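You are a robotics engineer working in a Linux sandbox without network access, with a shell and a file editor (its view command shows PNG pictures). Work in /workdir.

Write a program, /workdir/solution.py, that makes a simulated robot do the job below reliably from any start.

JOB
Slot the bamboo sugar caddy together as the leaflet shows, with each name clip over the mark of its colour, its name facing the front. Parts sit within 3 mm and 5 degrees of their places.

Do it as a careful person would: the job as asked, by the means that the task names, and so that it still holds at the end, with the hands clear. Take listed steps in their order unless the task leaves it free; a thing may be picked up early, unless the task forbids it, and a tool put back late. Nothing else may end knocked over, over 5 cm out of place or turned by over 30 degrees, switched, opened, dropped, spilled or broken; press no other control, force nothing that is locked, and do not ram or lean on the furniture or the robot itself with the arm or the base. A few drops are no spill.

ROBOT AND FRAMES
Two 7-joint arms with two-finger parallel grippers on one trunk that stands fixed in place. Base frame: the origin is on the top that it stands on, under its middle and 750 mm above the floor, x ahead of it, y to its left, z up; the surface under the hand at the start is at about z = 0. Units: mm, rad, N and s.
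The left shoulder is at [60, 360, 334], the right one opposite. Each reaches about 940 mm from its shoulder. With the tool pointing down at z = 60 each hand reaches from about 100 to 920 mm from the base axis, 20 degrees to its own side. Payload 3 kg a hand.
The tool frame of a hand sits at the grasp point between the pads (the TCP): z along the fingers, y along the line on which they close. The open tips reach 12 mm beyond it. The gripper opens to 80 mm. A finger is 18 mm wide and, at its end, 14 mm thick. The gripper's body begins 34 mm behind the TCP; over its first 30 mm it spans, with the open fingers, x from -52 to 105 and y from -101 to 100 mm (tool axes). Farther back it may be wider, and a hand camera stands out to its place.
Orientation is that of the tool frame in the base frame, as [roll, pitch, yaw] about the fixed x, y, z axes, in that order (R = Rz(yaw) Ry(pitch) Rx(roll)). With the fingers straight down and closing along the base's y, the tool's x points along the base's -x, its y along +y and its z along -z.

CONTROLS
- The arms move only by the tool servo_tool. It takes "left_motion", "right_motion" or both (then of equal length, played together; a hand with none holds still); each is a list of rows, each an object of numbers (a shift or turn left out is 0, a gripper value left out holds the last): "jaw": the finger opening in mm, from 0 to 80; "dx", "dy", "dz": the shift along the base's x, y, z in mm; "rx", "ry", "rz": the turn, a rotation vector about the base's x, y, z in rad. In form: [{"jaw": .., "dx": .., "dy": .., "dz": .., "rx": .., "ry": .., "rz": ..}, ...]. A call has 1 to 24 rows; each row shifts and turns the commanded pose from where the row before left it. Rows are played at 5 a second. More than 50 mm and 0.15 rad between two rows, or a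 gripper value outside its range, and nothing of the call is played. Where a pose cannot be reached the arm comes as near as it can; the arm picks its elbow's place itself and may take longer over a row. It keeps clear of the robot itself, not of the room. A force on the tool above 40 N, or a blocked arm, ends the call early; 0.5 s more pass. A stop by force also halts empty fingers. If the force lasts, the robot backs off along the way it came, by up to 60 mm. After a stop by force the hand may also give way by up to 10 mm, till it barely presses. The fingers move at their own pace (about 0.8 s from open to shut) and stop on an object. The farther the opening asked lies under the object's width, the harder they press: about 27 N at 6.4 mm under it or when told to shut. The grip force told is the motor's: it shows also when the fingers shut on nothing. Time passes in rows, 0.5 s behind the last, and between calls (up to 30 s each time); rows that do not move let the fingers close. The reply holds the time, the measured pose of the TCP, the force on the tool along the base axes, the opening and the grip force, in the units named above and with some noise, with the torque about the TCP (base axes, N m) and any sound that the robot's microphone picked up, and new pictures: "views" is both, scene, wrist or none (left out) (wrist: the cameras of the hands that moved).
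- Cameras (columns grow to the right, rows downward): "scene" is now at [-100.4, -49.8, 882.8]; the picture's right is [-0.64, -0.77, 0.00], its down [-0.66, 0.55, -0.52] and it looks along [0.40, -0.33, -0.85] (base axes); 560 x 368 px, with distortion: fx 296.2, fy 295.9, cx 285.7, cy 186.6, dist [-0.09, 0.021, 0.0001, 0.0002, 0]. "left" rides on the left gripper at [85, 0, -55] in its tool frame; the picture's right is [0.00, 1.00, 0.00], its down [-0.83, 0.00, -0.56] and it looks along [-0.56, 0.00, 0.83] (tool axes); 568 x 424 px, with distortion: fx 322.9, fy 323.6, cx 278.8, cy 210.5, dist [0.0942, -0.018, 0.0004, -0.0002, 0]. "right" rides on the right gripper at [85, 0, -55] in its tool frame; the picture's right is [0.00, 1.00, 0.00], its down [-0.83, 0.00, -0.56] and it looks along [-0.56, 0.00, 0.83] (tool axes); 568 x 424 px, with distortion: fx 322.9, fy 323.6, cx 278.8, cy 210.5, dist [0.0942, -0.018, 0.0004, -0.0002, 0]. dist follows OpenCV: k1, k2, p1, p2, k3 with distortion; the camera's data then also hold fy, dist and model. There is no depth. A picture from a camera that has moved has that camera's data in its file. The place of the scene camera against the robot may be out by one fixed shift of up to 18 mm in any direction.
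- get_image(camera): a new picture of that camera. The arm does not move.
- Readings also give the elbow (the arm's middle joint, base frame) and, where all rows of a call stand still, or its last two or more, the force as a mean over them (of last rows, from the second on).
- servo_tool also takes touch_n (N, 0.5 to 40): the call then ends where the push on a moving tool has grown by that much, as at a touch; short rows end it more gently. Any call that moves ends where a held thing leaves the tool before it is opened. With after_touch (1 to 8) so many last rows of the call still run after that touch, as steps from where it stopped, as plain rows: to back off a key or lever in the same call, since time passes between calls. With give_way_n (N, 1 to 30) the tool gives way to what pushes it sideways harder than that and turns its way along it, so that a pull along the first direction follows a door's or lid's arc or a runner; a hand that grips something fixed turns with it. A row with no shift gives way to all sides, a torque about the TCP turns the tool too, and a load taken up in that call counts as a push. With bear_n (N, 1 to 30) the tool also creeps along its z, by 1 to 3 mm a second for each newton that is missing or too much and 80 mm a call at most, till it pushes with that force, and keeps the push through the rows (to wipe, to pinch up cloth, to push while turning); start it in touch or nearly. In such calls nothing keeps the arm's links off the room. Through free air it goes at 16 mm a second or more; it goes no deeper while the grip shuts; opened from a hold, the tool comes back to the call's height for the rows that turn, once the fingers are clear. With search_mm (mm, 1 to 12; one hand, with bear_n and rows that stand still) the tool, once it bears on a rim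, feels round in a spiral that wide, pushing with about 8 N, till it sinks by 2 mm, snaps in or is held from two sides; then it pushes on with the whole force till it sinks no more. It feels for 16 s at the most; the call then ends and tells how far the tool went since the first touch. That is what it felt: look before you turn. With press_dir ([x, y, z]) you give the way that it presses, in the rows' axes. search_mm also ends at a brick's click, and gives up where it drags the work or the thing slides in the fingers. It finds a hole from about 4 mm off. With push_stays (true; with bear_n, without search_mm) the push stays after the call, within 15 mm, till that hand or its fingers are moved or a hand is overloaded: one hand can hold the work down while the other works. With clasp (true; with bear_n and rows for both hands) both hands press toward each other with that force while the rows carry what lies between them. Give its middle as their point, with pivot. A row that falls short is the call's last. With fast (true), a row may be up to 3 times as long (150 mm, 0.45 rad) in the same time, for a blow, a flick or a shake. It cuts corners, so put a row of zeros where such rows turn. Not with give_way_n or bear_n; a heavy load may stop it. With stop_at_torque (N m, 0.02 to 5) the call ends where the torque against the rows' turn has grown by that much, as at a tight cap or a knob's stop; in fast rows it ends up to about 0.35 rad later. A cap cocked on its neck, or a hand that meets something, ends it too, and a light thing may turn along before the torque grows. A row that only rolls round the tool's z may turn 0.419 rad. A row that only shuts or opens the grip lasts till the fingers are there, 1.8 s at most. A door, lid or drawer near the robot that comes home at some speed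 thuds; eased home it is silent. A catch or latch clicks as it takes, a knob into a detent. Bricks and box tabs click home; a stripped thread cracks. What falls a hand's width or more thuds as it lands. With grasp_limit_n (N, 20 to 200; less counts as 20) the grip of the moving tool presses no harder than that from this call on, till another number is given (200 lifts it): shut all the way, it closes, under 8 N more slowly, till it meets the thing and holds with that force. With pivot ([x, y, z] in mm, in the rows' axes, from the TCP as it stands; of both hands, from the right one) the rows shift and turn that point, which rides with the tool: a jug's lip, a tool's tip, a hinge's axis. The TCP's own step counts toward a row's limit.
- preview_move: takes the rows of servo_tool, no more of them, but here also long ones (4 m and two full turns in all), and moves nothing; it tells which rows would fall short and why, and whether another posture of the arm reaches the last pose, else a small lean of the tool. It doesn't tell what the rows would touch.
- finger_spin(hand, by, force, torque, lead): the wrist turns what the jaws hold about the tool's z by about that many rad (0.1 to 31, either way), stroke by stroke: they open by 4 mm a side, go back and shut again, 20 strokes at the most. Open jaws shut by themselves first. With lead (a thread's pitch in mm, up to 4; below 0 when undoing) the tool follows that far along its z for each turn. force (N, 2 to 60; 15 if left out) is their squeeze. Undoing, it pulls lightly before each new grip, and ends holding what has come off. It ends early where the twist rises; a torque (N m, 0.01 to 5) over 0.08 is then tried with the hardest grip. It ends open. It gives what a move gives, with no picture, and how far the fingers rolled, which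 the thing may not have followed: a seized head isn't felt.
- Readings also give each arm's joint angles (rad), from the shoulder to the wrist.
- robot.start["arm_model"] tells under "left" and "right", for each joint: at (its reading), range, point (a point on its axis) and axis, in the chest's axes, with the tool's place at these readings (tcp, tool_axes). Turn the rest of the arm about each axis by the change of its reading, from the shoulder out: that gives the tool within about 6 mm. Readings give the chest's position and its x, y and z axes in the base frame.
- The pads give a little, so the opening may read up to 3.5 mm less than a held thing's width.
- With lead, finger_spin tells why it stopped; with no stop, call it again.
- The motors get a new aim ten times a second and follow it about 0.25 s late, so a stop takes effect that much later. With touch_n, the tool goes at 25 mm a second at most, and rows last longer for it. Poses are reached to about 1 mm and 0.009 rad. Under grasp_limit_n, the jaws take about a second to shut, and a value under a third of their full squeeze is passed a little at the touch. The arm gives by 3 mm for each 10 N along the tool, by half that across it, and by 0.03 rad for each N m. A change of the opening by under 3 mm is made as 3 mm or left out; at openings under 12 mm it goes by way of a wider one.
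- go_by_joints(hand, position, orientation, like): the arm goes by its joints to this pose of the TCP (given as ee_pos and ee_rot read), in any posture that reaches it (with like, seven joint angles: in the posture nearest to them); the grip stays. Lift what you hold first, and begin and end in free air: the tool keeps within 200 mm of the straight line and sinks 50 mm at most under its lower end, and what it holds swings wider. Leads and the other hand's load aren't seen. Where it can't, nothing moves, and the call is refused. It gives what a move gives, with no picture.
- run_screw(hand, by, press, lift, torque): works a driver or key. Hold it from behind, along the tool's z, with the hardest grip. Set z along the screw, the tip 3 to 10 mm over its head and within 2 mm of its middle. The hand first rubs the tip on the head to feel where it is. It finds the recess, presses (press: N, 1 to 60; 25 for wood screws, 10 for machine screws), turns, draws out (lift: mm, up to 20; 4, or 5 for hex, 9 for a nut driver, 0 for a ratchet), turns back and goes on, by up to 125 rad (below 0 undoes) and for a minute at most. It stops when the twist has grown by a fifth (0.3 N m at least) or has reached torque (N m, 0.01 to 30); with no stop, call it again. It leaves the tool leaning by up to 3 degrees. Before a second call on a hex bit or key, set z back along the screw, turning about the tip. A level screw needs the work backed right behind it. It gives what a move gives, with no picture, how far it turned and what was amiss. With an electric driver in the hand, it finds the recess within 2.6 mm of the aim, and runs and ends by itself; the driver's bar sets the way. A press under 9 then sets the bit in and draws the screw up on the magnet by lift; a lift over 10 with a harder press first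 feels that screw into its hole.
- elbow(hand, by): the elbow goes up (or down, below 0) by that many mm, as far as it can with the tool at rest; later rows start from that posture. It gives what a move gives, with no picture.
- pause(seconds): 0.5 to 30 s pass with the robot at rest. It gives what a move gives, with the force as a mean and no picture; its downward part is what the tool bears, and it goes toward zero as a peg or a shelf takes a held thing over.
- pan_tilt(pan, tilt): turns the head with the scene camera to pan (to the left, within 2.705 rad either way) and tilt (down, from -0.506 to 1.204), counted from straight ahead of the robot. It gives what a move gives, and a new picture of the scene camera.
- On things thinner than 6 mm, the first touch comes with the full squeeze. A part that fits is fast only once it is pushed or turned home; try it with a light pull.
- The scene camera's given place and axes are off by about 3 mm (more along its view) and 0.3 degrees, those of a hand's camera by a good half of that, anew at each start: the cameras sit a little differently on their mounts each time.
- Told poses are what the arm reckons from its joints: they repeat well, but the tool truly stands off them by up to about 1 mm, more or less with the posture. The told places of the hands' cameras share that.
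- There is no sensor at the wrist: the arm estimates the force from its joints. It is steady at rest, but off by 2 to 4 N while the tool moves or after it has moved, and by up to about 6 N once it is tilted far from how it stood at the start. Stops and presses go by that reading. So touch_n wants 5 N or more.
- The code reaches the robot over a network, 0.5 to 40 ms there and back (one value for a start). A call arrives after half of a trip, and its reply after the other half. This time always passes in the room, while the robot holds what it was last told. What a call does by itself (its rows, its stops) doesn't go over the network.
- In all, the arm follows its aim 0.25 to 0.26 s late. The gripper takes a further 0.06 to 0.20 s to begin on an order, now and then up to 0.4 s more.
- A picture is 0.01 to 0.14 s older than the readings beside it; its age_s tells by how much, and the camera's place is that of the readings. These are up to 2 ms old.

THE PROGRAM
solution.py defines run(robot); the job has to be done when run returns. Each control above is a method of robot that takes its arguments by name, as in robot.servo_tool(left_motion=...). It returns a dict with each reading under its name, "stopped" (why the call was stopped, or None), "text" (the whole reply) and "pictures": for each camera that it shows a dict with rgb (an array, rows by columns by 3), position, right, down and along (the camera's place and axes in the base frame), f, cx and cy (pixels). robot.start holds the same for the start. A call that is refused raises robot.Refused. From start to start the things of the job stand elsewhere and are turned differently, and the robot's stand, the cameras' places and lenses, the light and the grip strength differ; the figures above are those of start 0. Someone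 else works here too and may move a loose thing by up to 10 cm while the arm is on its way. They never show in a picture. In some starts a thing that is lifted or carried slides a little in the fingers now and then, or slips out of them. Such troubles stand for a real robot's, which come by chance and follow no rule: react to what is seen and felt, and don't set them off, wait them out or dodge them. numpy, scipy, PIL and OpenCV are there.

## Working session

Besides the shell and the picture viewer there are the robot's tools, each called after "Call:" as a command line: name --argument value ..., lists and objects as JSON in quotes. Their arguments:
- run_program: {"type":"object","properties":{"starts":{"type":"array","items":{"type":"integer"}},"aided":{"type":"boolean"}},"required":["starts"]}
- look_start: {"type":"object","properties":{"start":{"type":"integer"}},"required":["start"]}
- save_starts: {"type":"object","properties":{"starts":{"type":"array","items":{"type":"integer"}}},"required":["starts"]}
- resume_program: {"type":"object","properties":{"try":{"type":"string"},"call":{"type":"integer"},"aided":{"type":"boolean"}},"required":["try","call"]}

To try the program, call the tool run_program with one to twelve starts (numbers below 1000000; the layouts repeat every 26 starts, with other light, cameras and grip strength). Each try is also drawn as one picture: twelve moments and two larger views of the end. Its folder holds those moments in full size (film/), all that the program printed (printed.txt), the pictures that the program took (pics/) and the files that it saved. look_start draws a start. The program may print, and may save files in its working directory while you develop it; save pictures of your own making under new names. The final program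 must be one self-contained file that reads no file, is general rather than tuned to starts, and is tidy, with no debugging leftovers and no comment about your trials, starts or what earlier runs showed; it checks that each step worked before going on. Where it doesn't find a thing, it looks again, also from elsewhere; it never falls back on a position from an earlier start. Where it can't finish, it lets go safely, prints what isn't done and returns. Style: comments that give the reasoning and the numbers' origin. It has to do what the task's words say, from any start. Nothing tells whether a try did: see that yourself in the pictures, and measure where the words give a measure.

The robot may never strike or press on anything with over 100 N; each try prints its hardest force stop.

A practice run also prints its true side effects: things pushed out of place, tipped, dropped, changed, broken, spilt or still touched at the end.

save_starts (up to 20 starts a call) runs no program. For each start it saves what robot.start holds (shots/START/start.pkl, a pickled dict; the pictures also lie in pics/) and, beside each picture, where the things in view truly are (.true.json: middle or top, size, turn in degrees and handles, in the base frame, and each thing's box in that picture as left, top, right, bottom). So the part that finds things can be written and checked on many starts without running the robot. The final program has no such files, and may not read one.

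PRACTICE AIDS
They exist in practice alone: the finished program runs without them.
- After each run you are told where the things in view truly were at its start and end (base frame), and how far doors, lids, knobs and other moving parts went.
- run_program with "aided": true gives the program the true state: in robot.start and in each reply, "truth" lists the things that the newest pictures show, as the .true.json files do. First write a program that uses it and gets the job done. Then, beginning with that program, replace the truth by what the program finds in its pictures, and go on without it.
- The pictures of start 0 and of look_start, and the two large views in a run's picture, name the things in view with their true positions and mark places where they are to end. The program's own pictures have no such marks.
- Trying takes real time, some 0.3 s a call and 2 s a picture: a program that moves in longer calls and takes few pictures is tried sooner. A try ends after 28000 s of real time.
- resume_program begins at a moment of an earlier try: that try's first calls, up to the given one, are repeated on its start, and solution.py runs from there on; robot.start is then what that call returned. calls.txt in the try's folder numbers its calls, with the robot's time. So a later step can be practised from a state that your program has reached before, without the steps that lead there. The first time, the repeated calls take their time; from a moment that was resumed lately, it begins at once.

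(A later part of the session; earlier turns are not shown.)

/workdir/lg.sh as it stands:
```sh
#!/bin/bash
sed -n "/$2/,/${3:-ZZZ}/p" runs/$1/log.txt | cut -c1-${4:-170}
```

Call:
run_program --starts '[27,30,26,29,32,33,37,39]' --aided true

```text
start 27: the program ran to its end; ended at 675 s after 269 calls; force stops 0; side effects: none; picture: runs/028_start27/film.png
truly, at the start (base frame, mm): caddy base middle [325.0, -464.0, 84.0], turned 91.0 degrees; stepped fin middle [343.0, -799.0, 71.0], turned -179.0 degrees; stepped fin middle [341.0, -734.0, 71.0], turned -179.0 degrees; stepped fin middle [340.0, -669.0, 71.0], turned -179.0 degrees; low cross wall middle [463.0, -171.0, 38.0], turned 91.0 degrees; middle cross wall middle [313.0, -174.0, 51.0], turned 91.0 degrees; high cross wall middle [233.0, -176.0, 63.0], turned 91.0 degrees; header sign middle [393.0, -173.0, 40.0], turned 91.0 degrees; name clip middle [489.0, -445.0, 39.0], turned 91.0 degrees; name clip middle [493.0, -585.0, 39.0], turned 91.0 degrees; name clip middle [488.0, -375.0, 39.0], turned 91.0 degrees; name clip middle [491.0, -515.0, 39.0], turned 91.0 degrees; leaflet middle [-7.0, -700.0, 133.0], turned 79.0 degrees; fin holder middle [341.0, -734.0, 17.0], turned 91.0 degrees; wall holder middle [348.0, -174.0, 17.0], turned 91.0 degrees
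truly, at the end (base frame, mm): caddy base middle [325.0, -464.0, 84.0], turned 91.0 degrees; stepped fin middle [326.0, -523.0, 69.0], turned -179.0 degrees; stepped fin middle [456.0, 349.0, 3.0], turned 142.0 degrees; stepped fin middle [335.0, -619.0, 22.0], turned -162.0 degrees; low cross wall middle [463.0, -171.0, 38.0], turned 91.0 degrees; middle cross wall middle [313.0, -174.0, 51.0], turned 91.0 degrees; high cross wall middle [233.0, -176.0, 63.0], turned 91.0 degrees; header sign middle [393.0, -173.0, 40.0], turned 91.0 degrees; name clip middle [489.0, -445.0, 39.0], turned 91.0 degrees; name clip middle [493.0, -585.0, 39.0], turned 91.0 degrees; name clip middle [488.0, -375.0, 39.0], turned 91.0 degrees; name clip middle [491.0, -515.0, 39.0], turned 91.0 degrees; long grey board middle [355.0, -464.0, 4.0], turned 91.0 degrees; clip rail middle [490.0, -480.0, 28.0], turned 91.0 degrees; fin holder middle [342.0, -734.0, 17.0], turned 91.0 degrees
The fin 1 is left out for now: the hand cannot get at the fin 1 where it has fallen
The fin 2 is left out for now: the hands cannot pass the fin 2 between them
The job is broken off: the hand cannot get at the fin 1 where it has fallen
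Not in place: fin 1, fin 2, high cross wall, middle cross wall, low cross wall, header sign, name clip, name clip, name clip, name clip.
calls 269 t 674.8 cpu 246

start 30: the program ran to its end; ended at 638 s after 351 calls; force stops 0; side effects: none; picture: runs/028_start30/film.png
truly, at the start (base frame, mm): caddy base middle [380.0, -456.0, 84.0], turned 90.0 degrees; stepped fin middle [388.0, -791.0, 71.0], turned 180.0 degrees; stepped fin middle [388.0, -726.0, 71.0], turned 180.0 degrees; stepped fin middle [389.0, -661.0, 71.0], turned 180.0 degrees; low cross wall middle [527.0, -167.0, 38.0], turned 90.0 degrees; middle cross wall middle [377.0, -166.0, 51.0], turned 90.0 degrees; high cross wall middle [297.0, -165.0, 63.0], turned 90.0 degrees; header sign middle [457.0, -167.0, 40.0], turned 90.0 degrees; name clip middle [545.0, -442.0, 39.0], turned 90.0 degrees; name clip middle [544.0, -582.0, 39.0], turned 90.0 degrees; name clip middle [546.0, -372.0, 39.0], turned 90.0 degrees; name clip middle [545.0, -512.0, 39.0], turned 90.0 degrees; long grey board middle [410.0, -456.0, 4.0], turned 90.0 degrees; clip rail middle [545.0, -477.0, 28.0], turned 90.0 degrees; fin holder middle [388.0, -726.0, 17.0], turned 90.0 degrees; wall holder middle [412.0, -166.0, 17.0], turned 90.0 degrees
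truly, at the end (base frame, mm): caddy base middle [380.0, -456.0, 84.0], turned 90.0 degrees; stepped fin middle [380.0, -514.0, 69.0], turned 180.0 degrees; stepped fin middle [380.0, -456.0, 69.0], turned 180.0 degrees; stepped fin middle [381.0, -398.0, 69.0], turned 180.0 degrees; low cross wall middle [499.0, -399.0, 43.0], turned 90.0 degrees; middle cross wall middle [381.0, -456.0, 62.0], turned -91.0 degrees; high cross wall middle [298.0, -455.0, 74.0], turned -91.0 degrees; header sign middle [458.0, -167.0, 40.0], turned 90.0 degrees; name clip middle [545.0, -442.0, 39.0], turned 90.0 degrees; name clip middle [544.0, -582.0, 39.0], turned 90.0 degrees; name clip middle [546.0, -372.0, 39.0], turned 90.0 degrees; name clip middle [545.0, -512.0, 39.0], turned 90.0 degrees; wall holder middle [413.0, -166.0, 17.0], turned 90.0 degrees; clip rail middle [545.0, -477.0, 28.0], turned 90.0 degrees
The job is broken off: the wall holder is not where it was
Not in place: low cross wall, header sign, name clip, name clip, name clip, name clip.
calls 351 t 637.9 cpu 146

start 26: the program ran to its end; ended at 657 s after 366 calls; force stops 0; side effects: none; picture: runs/028_start26/film.png
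truly, at the start (base frame, mm): caddy base middle [276.0, -513.0, 84.0], turned 88.0 degrees; stepped fin middle [278.0, -784.0, 71.0], turned 178.0 degrees; stepped fin middle [280.0, -719.0, 71.0], turned 178.0 degrees; low cross wall middle [430.0, -228.0, 38.0], turned 88.0 degrees; middle cross wall middle [280.0, -223.0, 51.0], turned 88.0 degrees; high cross wall middle [200.0, -221.0, 63.0], turned 88.0 degrees; header sign middle [360.0, -226.0, 40.0], turned 88.0 degrees; name clip middle [442.0, -503.0, 39.0], turned 88.0 degrees; name clip middle [437.0, -643.0, 39.0], turned 88.0 degrees; name clip middle [444.0, -433.0, 39.0], turned 88.0 degrees; name clip middle [440.0, -573.0, 39.0], turned 88.0 degrees; clip rail middle [441.0, -538.0, 28.0], turned 88.0 degrees; long grey board middle [306.0, -514.0, 4.0], turned 88.0 degrees; wall holder middle [315.0, -224.0, 17.0], turned 88.0 degrees
truly, at the end (base frame, mm): caddy base middle [276.0, -513.0, 84.0], turned 88.0 degrees; stepped fin middle [275.0, -572.0, 69.0], turned 178.0 degrees; stepped fin middle [276.0, -513.0, 69.0], turned 178.0 degrees; stepped fin middle [278.0, -455.0, 69.0], turned 178.0 degrees; low cross wall middle [418.0, -445.0, 44.0], turned 90.0 degrees; middle cross wall middle [277.0, -514.0, 62.0], turned -92.0 degrees; high cross wall middle [194.0, -511.0, 74.0], turned -92.0 degrees; header sign middle [360.0, -226.0, 40.0], turned 88.0 degrees; name clip middle [442.0, -503.0, 39.0], turned 88.0 degrees; name clip middle [437.0, -643.0, 39.0], turned 88.0 degrees; name clip middle [444.0, -433.0, 39.0], turned 88.0 degrees; name clip middle [440.0, -573.0, 39.0], turned 88.0 degrees; wall holder middle [315.0, -224.0, 17.0], turned 88.0 degrees; clip rail middle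 [441.0, -538.0, 28.0], turned 88.0 degrees; long grey board middle [306.0, -514.0, 4.0], turned 88.0 degrees
The job is broken off: it does not stand where it did
Not in place: low cross wall, header sign, name clip, name clip, name clip, name clip.
calls 366 t 657.3 cpu 157

start 29: the program ran to its end; ended at 486 s after 288 calls; force stops 0; side effects: none; picture: runs/028_start29/film.png
truly, at the start (base frame, mm): caddy base middle [314.0, -422.0, 84.0], turned 88.0 degrees; stepped fin middle [312.0, -758.0, 71.0], turned 178.0 degrees; stepped fin middle [315.0, -693.0, 71.0], turned 178.0 degrees; stepped fin middle [317.0, -628.0, 71.0], turned 178.0 degrees; low cross wall middle [469.0, -138.0, 38.0], turned 88.0 degrees; middle cross wall middle [319.0, -132.0, 51.0], turned 88.0 degrees; high cross wall middle [239.0, -130.0, 63.0], turned 88.0 degrees; header sign middle [399.0, -135.0, 40.0], turned 88.0 degrees; name clip middle [479.0, -413.0, 39.0], turned 88.0 degrees; name clip middle [474.0, -553.0, 39.0], turned 88.0 degrees; name clip middle [482.0, -343.0, 39.0], turned 88.0 degrees; name clip middle [477.0, -483.0, 39.0], turned 88.0 degrees; clip rail middle [478.0, -448.0, 28.0], turned 88.0 degrees; long grey board middle [344.0, -423.0, 4.0], turned 88.0 degrees; wall holder middle [354.0, -134.0, 17.0], turned 88.0 degrees; fin holder middle [315.0, -693.0, 17.0], turned 88.0 degrees
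truly, at the end (base frame, mm): caddy base middle [314.0, -422.0, 84.0], turned 88.0 degrees; stepped fin middle [312.0, -480.0, 69.0], turned 178.0 degrees; stepped fin middle [314.0, -422.0, 69.0], turned 178.0 degrees; stepped fin middle [316.0, -364.0, 69.0], turned 178.0 degrees; low cross wall middle [396.0, -425.0, 49.0], turned 88.0 degrees; middle cross wall middle [314.0, -422.0, 62.0], turned -92.0 degrees; high cross wall middle [232.0, -420.0, 74.0], turned -92.0 degrees; header sign middle [232.0, -420.0, 152.0], turned -92.0 degrees; name clip middle [479.0, -413.0, 39.0], turned 88.0 degrees; name clip middle [474.0, -553.0, 39.0], turned 88.0 degrees; name clip middle [482.0, -343.0, 39.0], turned 88.0 degrees; name clip middle [477.0, -483.0, 39.0], turned 88.0 degrees; long grey board middle [344.0, -423.0, 4.0], turned 88.0 degrees; fin holder middle [315.0, -692.0, 17.0], turned 88.0 degrees; clip rail middle [478.0, -448.0, 28.0], turned 88.0 degrees; leaflet middle [-34.0, -710.0, 133.0], turned 92.0 degrees
The job is broken off: test over
Not in place: name clip, name clip, name clip, name clip.
calls 288 t 486.3 cpu 102

start 32: the program ran to its end; ended at 685 s after 320 calls; force stops 1, the hardest at 40 N; side effects: none; picture: runs/028_start32/film.png
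truly, at the start (base frame, mm): caddy base middle [338.0, -480.0, 84.0], turned 90.0 degrees; stepped fin middle [349.0, -815.0, 71.0], turned -180.0 degrees; stepped fin middle [349.0, -750.0, 71.0], turned -180.0 degrees; stepped fin middle [349.0, -685.0, 71.0], turned -180.0 degrees; low cross wall middle [481.0, -190.0, 38.0], turned 90.0 degrees; middle cross wall middle [331.0, -190.0, 51.0], turned 90.0 degrees; high cross wall middle [251.0, -191.0, 63.0], turned 90.0 degrees; header sign middle [411.0, -190.0, 40.0], turned 90.0 degrees; name clip middle [503.0, -464.0, 39.0], turned 90.0 degrees; name clip middle [503.0, -604.0, 39.0], turned 90.0 degrees; name clip middle [502.0, -394.0, 39.0], turned 90.0 degrees; name clip middle [503.0, -534.0, 39.0], turned 90.0 degrees; clip rail middle [503.0, -499.0, 28.0], turned 90.0 degrees; long grey board middle [368.0, -480.0, 4.0], turned 90.0 degrees; wall holder middle [366.0, -190.0, 17.0], turned 90.0 degrees; fin holder middle [349.0, -750.0, 17.0], turned 90.0 degrees
truly, at the end (base frame, mm): caddy base middle [338.0, -480.0, 84.0], turned 90.0 degrees; stepped fin middle [338.0, -422.0, 69.0], turned -180.0 degrees; stepped fin middle [360.0, -741.0, 71.0], turned 174.0 degrees; stepped fin middle [370.0, -692.0, 29.0], turned 161.0 degrees; low cross wall middle [481.0, -190.0, 38.0], turned 90.0 degrees; middle cross wall middle [331.0, -190.0, 51.0], turned 90.0 degrees; high cross wall middle [251.0, -191.0, 63.0], turned 90.0 degrees; header sign middle [411.0, -190.0, 40.0], turned 90.0 degrees; name clip middle [503.0, -464.0, 39.0], turned 90.0 degrees; name clip middle [503.0, -604.0, 39.0], turned 90.0 degrees; name clip middle [502.0, -394.0, 39.0], turned 90.0 degrees; name clip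 middle [503.0, -534.0, 39.0], turned 90.0 degrees; fin holder middle [360.0, -741.0, 17.0], turned 84.0 degrees; long grey board middle [368.0, -480.0, 4.0], turned 90.0 degrees; clip rail middle [503.0, -499.0, 28.0], turned 90.0 degrees; leaflet middle [-22.0, -682.0, 133.0], turned 87.0 degrees
The fin 1 is left out for now: the fin holder is not to be found
The fin 2 is left out for now: the fin holder is not where it was
The fin 3 is left out for now: the fin holder is not where it was
The job is broken off: the fin holder is not where it was
Not in place: fin 2, fin 3, high cross wall, middle cross wall, low cross wall, header sign, name clip, name clip, name clip, name clip.
calls 320 t 684.6 cpu 252

start 33: the program ran to its end; ended at 682 s after 299 calls; force stops 0; side effects: none; picture: runs/028_start33/film.png
truly, at the start (base frame, mm): caddy base middle [338.0, -501.0, 84.0], turned 92.0 degrees; stepped fin middle [361.0, -836.0, 71.0], turned -178.0 degrees; stepped fin middle [358.0, -771.0, 71.0], turned -178.0 degrees; stepped fin middle [356.0, -706.0, 71.0], turned -178.0 degrees; low cross wall middle [473.0, -206.0, 38.0], turned 92.0 degrees; middle cross wall middle [323.0, -212.0, 51.0], turned 92.0 degrees; high cross wall middle [243.0, -215.0, 63.0], turned 92.0 degrees; header sign middle [403.0, -209.0, 40.0], turned 92.0 degrees; name clip middle [503.0, -480.0, 39.0], turned 92.0 degrees; name clip middle [508.0, -620.0, 39.0], turned 92.0 degrees; name clip middle [500.0, -410.0, 39.0], turned 92.0 degrees; name clip middle [505.0, -550.0, 39.0], turned 92.0 degrees; long grey board middle [368.0, -500.0, 4.0], turned 92.0 degrees; clip rail middle [504.0, -515.0, 28.0], turned 92.0 degrees; fin holder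 middle [358.0, -771.0, 17.0], turned 92.0 degrees; wall holder middle [358.0, -210.0, 17.0], turned 92.0 degrees
truly, at the end (base frame, mm): caddy base middle [338.0, -501.0, 84.0], turned 92.0 degrees; stepped fin middle [340.0, -559.0, 69.0], turned -178.0 degrees; stepped fin middle [338.0, -501.0, 69.0], turned -178.0 degrees; stepped fin middle [336.0, -443.0, 69.0], turned -178.0 degrees; low cross wall middle [473.0, -206.0, 38.0], turned 92.0 degrees; middle cross wall middle [325.0, -212.0, 51.0], turned 92.0 degrees; high cross wall middle [282.0, -235.0, 54.0], turned 92.0 degrees; header sign middle [403.0, -209.0, 40.0], turned 92.0 degrees; name clip middle [503.0, -480.0, 39.0], turned 92.0 degrees; name clip middle [508.0, -620.0, 39.0], turned 92.0 degrees; name clip middle [500.0, -410.0, 39.0], turned 92.0 degrees; name clip middle [505.0, -550.0, 39.0], turned 92.0 degrees; wall holder middle [358.0, -210.0, 17.0], turned 92.0 degrees; long grey board middle [368.0, -500.0, 4.0], turned 92.0 degrees
The job is broken off: the hand was stopped on its way up
Not in place: high cross wall, middle cross wall, low cross wall, header sign, name clip, name clip, name clip, name clip.
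calls 299 t 682.3 cpu 228

start 37: the program ran to its end; ended at 708 s after 312 calls; force stops 0; side effects: none; picture: runs/028_start37/film.png
truly, at the start (base frame, mm): caddy base middle [325.0, -417.0, 84.0], turned 3.0 degrees; stepped fin middle [332.0, -728.0, 71.0], turned -180.0 degrees; stepped fin middle [332.0, -663.0, 71.0], turned -180.0 degrees; stepped fin middle [331.0, -598.0, 71.0], turned -180.0 degrees; low cross wall middle [464.0, -102.0, 38.0], turned 90.0 degrees; middle cross wall middle [314.0, -103.0, 51.0], turned 90.0 degrees; high cross wall middle [234.0, -103.0, 63.0], turned 90.0 degrees; header sign middle [394.0, -102.0, 40.0], turned 90.0 degrees; name clip middle [485.0, -377.0, 39.0], turned 90.0 degrees; name clip middle [486.0, -517.0, 39.0], turned 90.0 degrees; name clip middle [485.0, -307.0, 39.0], turned 90.0 degrees; name clip middle [486.0, -447.0, 39.0], turned 90.0 degrees; long grey board middle [350.0, -393.0, 4.0], turned 90.0 degrees; clip rail middle [486.0, -412.0, 28.0], turned 90.0 degrees; fin holder middle [332.0, -663.0, 17.0], turned 90.0 degrees; wall holder middle [349.0, -103.0, 17.0], turned 90.0 degrees
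truly, at the end (base frame, mm): caddy base middle [325.0, -417.0, 84.0], turned 3.0 degrees; stepped fin middle [267.0, -420.0, 69.0], turned 93.0 degrees; stepped fin middle [325.0, -416.0, 69.0], turned 93.0 degrees; stepped fin middle [383.0, -413.0, 69.0], turned 94.0 degrees; low cross wall middle [464.0, -102.0, 38.0], turned 90.0 degrees; middle cross wall middle [314.0, -103.0, 51.0], turned 90.0 degrees; high cross wall middle [164.0, -126.0, 9.0], turned 90.0 degrees; header sign middle [394.0, -102.0, 40.0], turned 90.0 degrees; name clip middle [485.0, -377.0, 39.0], turned 90.0 degrees; name clip middle [486.0, -517.0, 39.0], turned 90.0 degrees; name clip middle [485.0, -307.0, 39.0], turned 90.0 degrees; name clip middle [486.0, -447.0, 39.0], turned 90.0 degrees; wall holder middle [349.0, -102.0, 17.0], turned 90.0 degrees; long grey board middle [350.0, -393.0, 4.0], turned 90.0 degrees
The job is broken off: it lay where the fingers had no room
Not in place: high cross wall, middle cross wall, low cross wall, header sign, name clip, name clip, name clip, name clip.
calls 312 t 708.2 cpu 264

start 39: the program ran to its end; ended at 1630 s after 871 calls; force stops 1, the hardest at 40 N; side effects: none; picture: runs/028_start39/film.png
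truly, at the start (base frame, mm): caddy base middle [298.0, -503.0, 84.0], turned 91.0 degrees; stepped fin middle [310.0, -708.0, 71.0], turned -179.0 degrees; low cross wall middle [439.0, -211.0, 38.0], turned 91.0 degrees; middle cross wall middle [289.0, -213.0, 51.0], turned 91.0 degrees; high cross wall middle [209.0, -214.0, 63.0], turned 91.0 degrees; header sign middle [369.0, -212.0, 40.0], turned 91.0 degrees; name clip middle [462.0, -486.0, 39.0], turned 91.0 degrees; name clip middle [464.0, -626.0, 39.0], turned 91.0 degrees; name clip middle [462.0, -416.0, 39.0], turned 91.0 degrees; name clip middle [463.0, -556.0, 39.0], turned 91.0 degrees; clip rail middle [463.0, -521.0, 28.0], turned 91.0 degrees; long grey board middle [328.0, -502.0, 4.0], turned 91.0 degrees; wall holder middle [324.0, -212.0, 17.0], turned 91.0 degrees; fin holder middle [311.0, -773.0, 17.0], turned 91.0 degrees
truly, at the end (base frame, mm): caddy base middle [255.0, -650.0, 84.0], turned 111.0 degrees; stepped fin middle [305.0, -797.0, 71.0], turned 22.0 degrees; stepped fin middle [283.0, -670.0, 27.0], turned -145.0 degrees; stepped fin middle [254.0, -650.0, 85.0], turned -158.0 degrees; low cross wall middle [439.0, -211.0, 38.0], turned 91.0 degrees; middle cross wall middle [289.0, -213.0, 51.0], turned 91.0 degrees; high cross wall middle [209.0, -214.0, 63.0], turned 91.0 degrees; header sign middle [369.0, -212.0, 40.0], turned 91.0 degrees; name clip middle [462.0, -486.0, 39.0], turned 91.0 degrees; name clip middle [464.0, -626.0, 39.0], turned 91.0 degrees; name clip middle [462.0, -416.0, 39.0], turned 91.0 degrees; name clip middle [463.0, -556.0, 39.0], turned 91.0 degrees; long grey board middle [328.0, -503.0, 4.0], turned 91.0 degrees; clip rail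 middle [463.0, -521.0, 28.0], turned 91.0 degrees; fin holder middle [330.0, -857.0, 17.0], turned 113.0 degrees; wall holder middle [324.0, -213.0, 17.0], turned 91.0 degrees
The fin 2 is left out for now: it lay where the fingers had no room
The fin 3 is left out for now: it does not go in
The job is broken off: it does not go in
Not in place: fin 2, fin 3, high cross wall, middle cross wall, low cross wall, header sign, name clip, name clip, name clip, name clip.
calls 871 t 1629.8 cpu 565
```

```bash
cd /workdir; cat > ev.sh <<'EOF'
#!/bin/bash
r=$1; shift
for s in "$@"; do echo "##### $s"; grep -E "DROP|HUNT|TROUBLE|== (plan_fetch [0-9]|drag|regrip|pass_on|put_back|let_go)|STOP [^t]" runs/${r}_start$s/log.txt | sed -E 's/ +/ /g; s/cross wall/w/; s/TROUBLE/T/' | awk '{ if ($2=="plan_fetch") {pf=$0; next} ; if (pf!="") {print pf; pf=""}; print }' | cut -c1-110 | head -${N:-30}; done
EOF
chmod +x ev.sh; ./ev.sh 028 27 30 26 29 32 33 37; N=45 ./ev.sh 028 39
```

```text
##### 27
DROP fin 1 f 0.08 call 29
 T it has slipped from the fingers
 HUNT fin 1 0.28 [491.4 -340.4 91. ] tilt 87 T [10.7 -186.9 -268.5] tilt 109/69.4 12s
 HUNT fin 1 0.70 [334.5 -619.8 21.6] tilt 109 T [-0.2 -0.6 0.7] tilt 109/-5.8 14s
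== drag
== let_go
DROP fin 2 f 0.89 call 83
 T it has slipped from the fingers
 HUNT fin 2 0.61 [333.8 -545.1 26.3] tilt 88 T [0.2 0.7 -0.1] tilt 90/0.6 13s
 HUNT fin 2 0.33 [521.6 -599.7 79.3] tilt 89 T [47.6 190. 21.3] tilt 109/58.8 15s
 HUNT fin 2 0.60 [333.9 -545. 26.2] tilt 88 T [0.1 0.8 0. ] tilt 90/0.5 13s
== drag
== plan_fetch 50 16 [83. 12.4 25. ] [-0.3 -0.9 0. ] 1s
 T it lay where the fingers had no room
 HUNT fin 2 0.62 [354.4 -536.7 26.6] tilt 89 T [-0.4 0.4 0.4] tilt 90/0.4 16s
 HUNT fin 2 0.36 [520.7 -599.9 80.6] tilt 89 T [40.9 170.1 -63.4] tilt 90/58.9 16s
 HUNT fin 2 0.63 [354.6 -536.4 26.9] tilt 87 T [-0.4 0.1 0.8] tilt 90/0.5 13s
== drag
== plan_fetch 75 12 [0.5 12.1 37.5] [-0.2 -1. 0. ] 3s
 T it lay where the fingers had no room
 HUNT fin 2 0.68 [359.7 -521.4 26.6] tilt 90 T [0.2 0.4 -0.4] tilt 90/0.1 9s
== plan_fetch 50 16 [83. 12.4 25. ] [-0.3 -0.9 0. ] 1s
== regrip
== pass_on
== pass_on
== let_go
 HUNT fin 1 0.69 [334.9 -619.1 21.4] tilt 109 T [0.1 -0.6 -0.1] tilt 109/-5.9 18s
== drag
== let_go
##### 30
DROP high w f 0.11 call 125
 T it has slipped from the fingers
 HUNT high w 0.46 [164.2 -614.9 43.6] tilt 157 T [-424.4 -173.7 43.7] tilt 0/-0.5 22s
 HUNT high w 0.69 [297.2 -174.4 75.5] tilt 0 T [-0.6 0.1 0.5] tilt 0/0.1 18s
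== plan_fetch 5.0 1 [0. 0. 92.] [-0.4 0. -0.9] 2s
DROP low w f 0.76 call 247
 T it has slipped from the fingers
 T it slips from the fingers
 T it slips from the fingers
 T the wall holder is not where it was
 T it slips from the fingers
 T it does not stand where it did
 T the wall holder is not where it was
== let_go
##### 26
DROP middle w f 0.15 call 162
 T it has slipped from the fingers
 HUNT middle w 0.46 [76.9 -628.9 35.4] tilt 152 T [-390.8 -183. 63.5] tilt 0/0.2 19s
 HUNT middle w 0.67 [283.6 -245. 63.7] tilt 0 T [0.9 0.6 0.3] tilt 0/-0.0 12s
== plan_fetch 5.0 1 [0. 0. 67.] [0.4 0. -0.9] 3s
DROP low w f 0.60 call 251
 T it has slipped from the fingers
 T it does not stand where it did
 T it does not stand where it did
 T it does not stand where it did
 T it does not stand where it did
 T it does not stand where it did
 T it does not stand where it did
== let_go
##### 29
DROP high w f 0.12 call 125
 T it has slipped from the fingers
 T the fingers met something
== let_go
##### 32
DROP fin 1 f 0.17 call 30
 T it has slipped from the fingers
 HUNT fin 1 0.28 [364.5 -268.2 120.9] tilt 94 T [111.4 58.9 -432.7] tilt 90/-63.0 12s
 HUNT fin 1 0.68 [346.5 -708.5 28.1] tilt 90 T [-0.3 0.9 0.6] tilt 90/0.4 11s
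== drag
== plan_fetch 50 19 [83.5 13. 25. ] [-0.5 -0.9 0. ] 1s
 T it lay where the fingers had no room
 HUNT fin 1 0.67 [354.4 -701.9 28.3] tilt 90 T [-1.3 0.7 0.5] tilt 90/0.2 13s
== drag
== plan_fetch 50 16 [83. 12.4 25. ] [-0.3 -0.9 0. ] 1s
 T it lay where the fingers had no room
 HUNT fin 1 0.68 [362. -697.1 28. ] tilt 90 T [-1. 1. 0.1] tilt 90/0.2 13s
== drag
== plan_fetch 50 19 [83.5 13. 25. ] [-0.5 -0.9 0. ] 1s
 STOP stopped in row 7 (right hand): the force on the tool passed its limit at 40 N (the readings are from aft
 T it lay where the fingers had no room
 HUNT fin 1 0.68 [365.3 -695.7 28.4] tilt 90 T [-1.2 0.6 0.7] tilt 90/0.2 11s
== drag
== plan_fetch 50 19 [83.5 13. 25. ] [-0.5 -0.9 0. ] 2s
 T it lay where the fingers had no room
 HUNT fin 1 0.74 [355.1 -805.6 70. ] tilt 0 T [-1. -0.5 1. ] tilt 0/0.1 14s
== plan_fetch 5.0 12 [65.2 0. 44.5] [-0.3 0. -0.9] 2s
== regrip
== put_back
 T the fin holder is not where it was
 T the fin holder is not to be found
== let_go
 T the fin holder is not where it was
 T the fin holder is not to be found
 T the fin holder is not where it was
##### 33
DROP fin 1 f 0.12 call 29
 T it has slipped from the fingers
DROP high w f 0.07 call 148
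 T it has slipped from the fingers
 HUNT high w 0.43 [107.7 -587.2 44.6] tilt 25 T [-334.7 191.3 -76.8] tilt 56/0.0 25s
 HUNT high w 0.78 [282.2 -234.3 54.2] tilt 56 T [0.7 0.1 -0.3] tilt 56/0.8 18s
== drag
 T it lay where the fingers had no room
 HUNT high w 0.78 [281.9 -234.7 54.4] tilt 56 T [-0.2 0.2 -0.9] tilt 56/-0.9 15s
== drag
 STOP stopped in row 11 (right hand): the arm was blocked (arm near the robot's body); the commanded pose is n
 T it lay where the fingers had no room
 HUNT high w 0.78 [282.4 -234.4 54.3] tilt 56 T [-0.6 0. -0.6] tilt 56/-0.8 16s
== drag
 STOP stopped in row 8 (right hand): the arm was blocked (arm near the robot's body); the commanded pose is no
 T it lay where the fingers had no room
 HUNT high w 0.78 [282.9 -234.2 54.4] tilt 56 T [-0.8 0.2 -1.1] tilt 56/-0.8 18s
== drag
 STOP stopped in row 6 (right hand): the arm was blocked (arm near the robot's body); the commanded pose is no
 T it lay where the fingers had no room
 HUNT high w 0.78 [283.3 -234.2 54.3] tilt 56 T [-0.8 0.4 -1.3] tilt 56/-1.0 19s
== drag
 STOP stopped in row 11 (right hand): the arm was blocked (arm near the robot's body); the commanded pose is n
 T it lay where the fingers had no room
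 STOP stopped in row 1 (right hand): the arm was blocked (arm near the robot's body); the commanded pose is no
 T the hand was stopped on its way up
== let_go
 STOP stopped in row 1 (right hand): the arm was blocked (arm near the robot's body); the commanded pose is no
##### 37
DROP fin 2 f 0.17 call 62
 T it has slipped from the fingers
 HUNT fin 2 0.77 [342.5 -628.7 80.7] tilt 0 T [0.6 -0.2 1.3] tilt 0/-0.3 16s
== plan_fetch 5.0 0 [0. 0. 67.] [0. 0. -1.] 0s
== put_back
DROP high w f 0.19 call 185
 T it has slipped from the fingers
 HUNT high w 0.76 [206.7 -122.6 26. ] tilt 110 T [-0.2 0.5 -1.3] tilt 110/3.3 19s
== drag
 T it lay where the fingers had no room
 HUNT high w 0.80 [206.1 -123.1 25.4] tilt 110 T [0.3 -0.2 -1. ] tilt 110/3.3 18s
== drag
 T it lay where the fingers had no room
 HUNT high w 0.80 [205.3 -123.2 25.3] tilt 110 T [0.4 -0.4 -0.8] tilt 110/3.2 19s
== drag
 T it lay where the fingers had no room
 HUNT high w 0.80 [204.9 -123.2 25.1] tilt 110 T [-0.4 0.4 -1.3] tilt 110/-3.1 25s
== drag
 T the arm finds no way: it found no way there; nothing moved
 HUNT high w 0.81 [204.9 -123.2 24.9] tilt 110 T [0.4 -0.6 -1.3] tilt 110/3.1 23s
== drag
 T it lay where the fingers had no room
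 HUNT high w 0.80 [204.3 -123.4 24.8] tilt 110 T [-0.5 -0.1 -0.7] tilt 110/-3.0 22s
== drag
 T it lay where the fingers had no room
== let_go
##### 39
DROP fin 2 f 0.56 call 62
 T it has slipped from the fingers
 HUNT fin 2 0.60 [316.9 -536. 26.4] tilt 90 T [0.1 -0.6 0. ] tilt 90/0.1 14s
 HUNT fin 2 0.29 [492.9 -871.5 52.2] tilt 60 T [107.6 147.7 27.8] tilt 0/46.0 14s
 HUNT fin 2 0.60 [316.9 -535.9 26.5] tilt 90 T [0.1 -0.5 -0.1] tilt 90/0.1 15s
== drag
== plan_fetch 50 16 [83. -12.4 25. ] [-0.3 0.9 0. ] 1s
 T it lay where the fingers had no room
 HUNT fin 2 0.61 [317.2 -534.4 26.3] tilt 90 T [0.9 -0.7 0.1] tilt 90/0.0 13s
 HUNT fin 2 0.30 [471.3 -643.8 87.1] tilt 85 T [7.7 -163.1 112. ] tilt 90/61.1 17s
 HUNT fin 2 0.60 [317.3 -534.1 26.5] tilt 90 T [0.7 -0.5 -0.1] tilt 90/0.1 15s
== drag
== plan_fetch 50 16 [83. -12.4 25. ] [-0.3 0.9 0. ] 1s
 T it lay where the fingers had no room
 HUNT fin 2 0.59 [317.1 -534.2 26.5] tilt 90 T [0.9 -0.5 -0.1] tilt 90/0.1 13s
 HUNT fin 2 0.32 [493.2 -872.5 52.3] tilt 58 T [106.5 148.4 32. ] tilt 0/44.2 10s
 HUNT fin 2 0.60 [317.3 -534.2 26.6] tilt 90 T [0.7 -0.4 0. ] tilt 90/0.1 14s
== drag
== plan_fetch 50 16 [83. -12.4 25. ] [-0.3 0.9 0. ] 1s
 T it lay where the fingers had no room
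 HUNT fin 2 0.61 [317.5 -534.2 26.3] tilt 90 T [0.6 -0.7 0.1] tilt 90/0.1 13s
 HUNT fin 2 0.28 [472.4 -658.1 82.9] tilt 87 T [18.2 -161.4 126.4] tilt 90/60.6 13s
 HUNT fin 2 0.60 [317.5 -534.2 26.4] tilt 90 T [0.6 -0.6 0.1] tilt 90/0.1 16s
== drag
== plan_fetch 50 16 [83. -12.4 25. ] [-0.3 0.9 0. ] 1s
 T it lay where the fingers had no room
 HUNT fin 2 0.60 [317.4 -534.2 26.4] tilt 90 T [0.7 -0.6 0. ] tilt 90/0.1 15s
 HUNT fin 2 0.34 [493.4 -868.5 52.1] tilt 59 T [105.3 148.2 33.7] tilt 0/44.9 11s
 HUNT fin 2 0.61 [317.4 -533.9 26.3] tilt 90 T [0.5 -0.7 -0.2] tilt 90/-0.0 13s
== drag
== plan_fetch 50 16 [83. -12.4 25. ] [-0.3 0.9 0. ] 1s
 STOP stopped in row 3 (right hand): the force on the tool passed its limit at 40 N (the readings are from aft
 T it lay where the fingers had no room
 HUNT fin 2 0.60 [318.2 -534.4 26.3] tilt 90 T [-0.1 -0.7 0.4] tilt 90/0.0 14s
 HUNT fin 2 0.35 [491.7 -870.1 55.3] tilt 61 T [104. 148.6 25.6] tilt 0/46.6 16s
 HUNT fin 2 0.59 [318. -534.4 26.5] tilt 90 T [0.1 -0.5 0.4] tilt 90/0.1 17s
== drag
== plan_fetch 50 16 [83. -12.4 25. ] [-0.3 0.9 0. ] 1s
 T it lay where the fingers had no room
== let_go
 T it does not go in
 T it does not go in
 T it does not go in
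 T it does not go in
 T it does not go in
```

```bash
cd /workdir; grep -E "fit caddy base|TROUBLE|ENTER|STOP" runs/028_start39/log.txt | awk '/does not go in/{n++} n<2' | tail -62 | sed -E 's/fit caddy base \[[^]]*\]//' | cut -c1-120 | awk 'NR%2==0 || /TROUBLE|ENTER/' | head -40; echo; for s in 30 26; do ./lg.sh 028_start$s "DROP low" | grep -E "track low|TROUBLE" | head -8 | cut -c1-130; done; grep -h -B1 -A12 "== seek" runs/02[1-5]_start*/log.txt | grep "track " | awk '{print $2,$3,$(NF-9),$(NF-8),$(NF-7), $(NF-6)}' | head -0
```

```text
    0.54of454 agr 0.60 [297.8 -502.3 8. ] 0.9 T [0.2 -0.7 0.5] tilt 0/-0.0
    0.68of293 agr 0.63 [298.1 -501.4 8.4] 0.9 T [-0.2 -1.6 0.1] tilt 0/-0.0
  ENTER True
    0.69of319 agr 0.64 [297.9 -501.7 8.3] 0.8 T [0.1 -1.3 0.2] tilt 0/-0.0
  TROUBLE it has slipped from the fingers
    0.55of632 agr 0.52 [297.4 -502.4 7.9] 0.8 T [0.6 -0.6 0.6] tilt 0/-0.0
   STOP touch call 121
  TROUBLE it lay where the fingers had no room
   STOP touch call 163
  TROUBLE it lay where the fingers had no room
   STOP touch call 205
  TROUBLE it lay where the fingers had no room
   STOP touch call 247
  TROUBLE it lay where the fingers had no room
   STOP touch call 289
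  TROUBLE it lay where the fingers had no room
  TROUBLE it lay where the fingers had no room
    0.60of270 agr 0.52 [297.8 -501.8 8.3] 1.0 T [0.2 -1.2 0.2] tilt 0/-0.0
  ENTER False
    0.60of278 agr 0.51 [297.8 -501.8 8.4] 1.0 T [0.2 -1.2 0.1] tilt 0/-0.0
  ENTER False
    0.60of273 agr 0.51 [298.1 -501.7 8.6] 1.0 T [-0.1 -1.3 -0.1] tilt 0/-0.0
  ENTER False
    0.60of262 agr 0.51 [297.9 -501.8 8.4] 1.0 T [0.1 -1.2 0.1] tilt 0/-0.0
  ENTER False
  TROUBLE it does not go in
    0.59of267 agr 0.50 [297.8 -501.7 8.5] 1.1 T [0.2 -1.3 0. ] tilt 0/-0.0
  ENTER False
    0.60of269 agr 0.50 [298.1 -501.9 8.4] 1.0 T [-0.1 -1.1 0.1] tilt 0/-0.0
  ENTER False
    0.60of266 agr 0.51 [297.9 -501.7 8.4] 1.1 T [0.1 -1.3 0.1] tilt 0/-0.0
  ENTER False
    0.60of266 agr 0.51 [297.9 -501.8 8.3] 1.0 T [0.1 -1.2 0.2] tilt 0/-0.0
   STOP touch call 419
  ENTER False
    0.60of317 agr 0.52 [297.8 -502.1 8.4] 1.0 T [0.2 -0.9 0.1] tilt 0/-0.0

  TROUBLE it has slipped from the fingers
   track low cross wall [1.3 0.2 -5.8 0.1 -3.7 0.1] 0.17 [0.19] T [58.5 -35.6 -3.8] tilt 5/3.7 off 13.5
   track low cross wall [-1. 0.1 32.2 0. 0. 0. ] 0.26 [0.29] T [-230.8 26.9 -27. ] tilt 5/0.0 
   track low cross wall [-1.8 0.1 36. -0.1 -0.9 0. ] 0.05 [0.05] T [59.8 -35.7 -43. ] tilt 5/0.9 off 37.9
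   track low cross wall [-0.3 -0.9 -0.4 0.5 0. 0. ] 0.50 [0.5] T [-231.5 28.3 5.3] tilt 5/-0.0 
   track low cross wall [0.1 -0.1 0. -0.2 0. 0.1] 0.56 [0.56] T [-234.2 27.4 6.5] tilt 5/-0.0 
  TROUBLE it slips from the fingers
   track low cross wall [1.1 0. -6.1 0.2 -3.7 0.1] 0.18 [0.2] T [58.5 -35.3 -3.5] tilt 5/3.7 off 13.8
  TROUBLE it has slipped from the fingers
   track low cross wall [-0.3 0. -3.1 0. 0.4 0. ] 0.18 [0.2] T [72.7 -57.9 -1.2] tilt 5/-0.4 off 4.0
   track low cross wall [1. 0.1 26.3 0. 0. 0. ] 0.30 [0.33] T [-219.3 4.7 -20.4] tilt 5/-0.0 
   track low cross wall [-0.1 -0.4 0.3 0.2 0. 0.1] 0.22 [0.22] T [72.1 -57.4 -5.2] tilt 5/-0.0 off 0.9
   track low cross wall [2.3 -1. 32.2 -1.2 0. 0. ] 0.48 [0.53] T [-220.3 5.9 -25.7] tilt 5/-0.0 
   track low cross wall [0. -0.4 0. 0.2 0. -0.2] 0.43 [0.43] T [-219.4 5.1 -25.9] tilt 5/0.0 
  TROUBLE it does not stand where it did
   track low cross wall [-1.2 0.2 26.2 -0.1 -0.4 0. ] 0.16 [0.18] T [73.6 -58. -32. ] tilt 5/0.4 off 27.1
```

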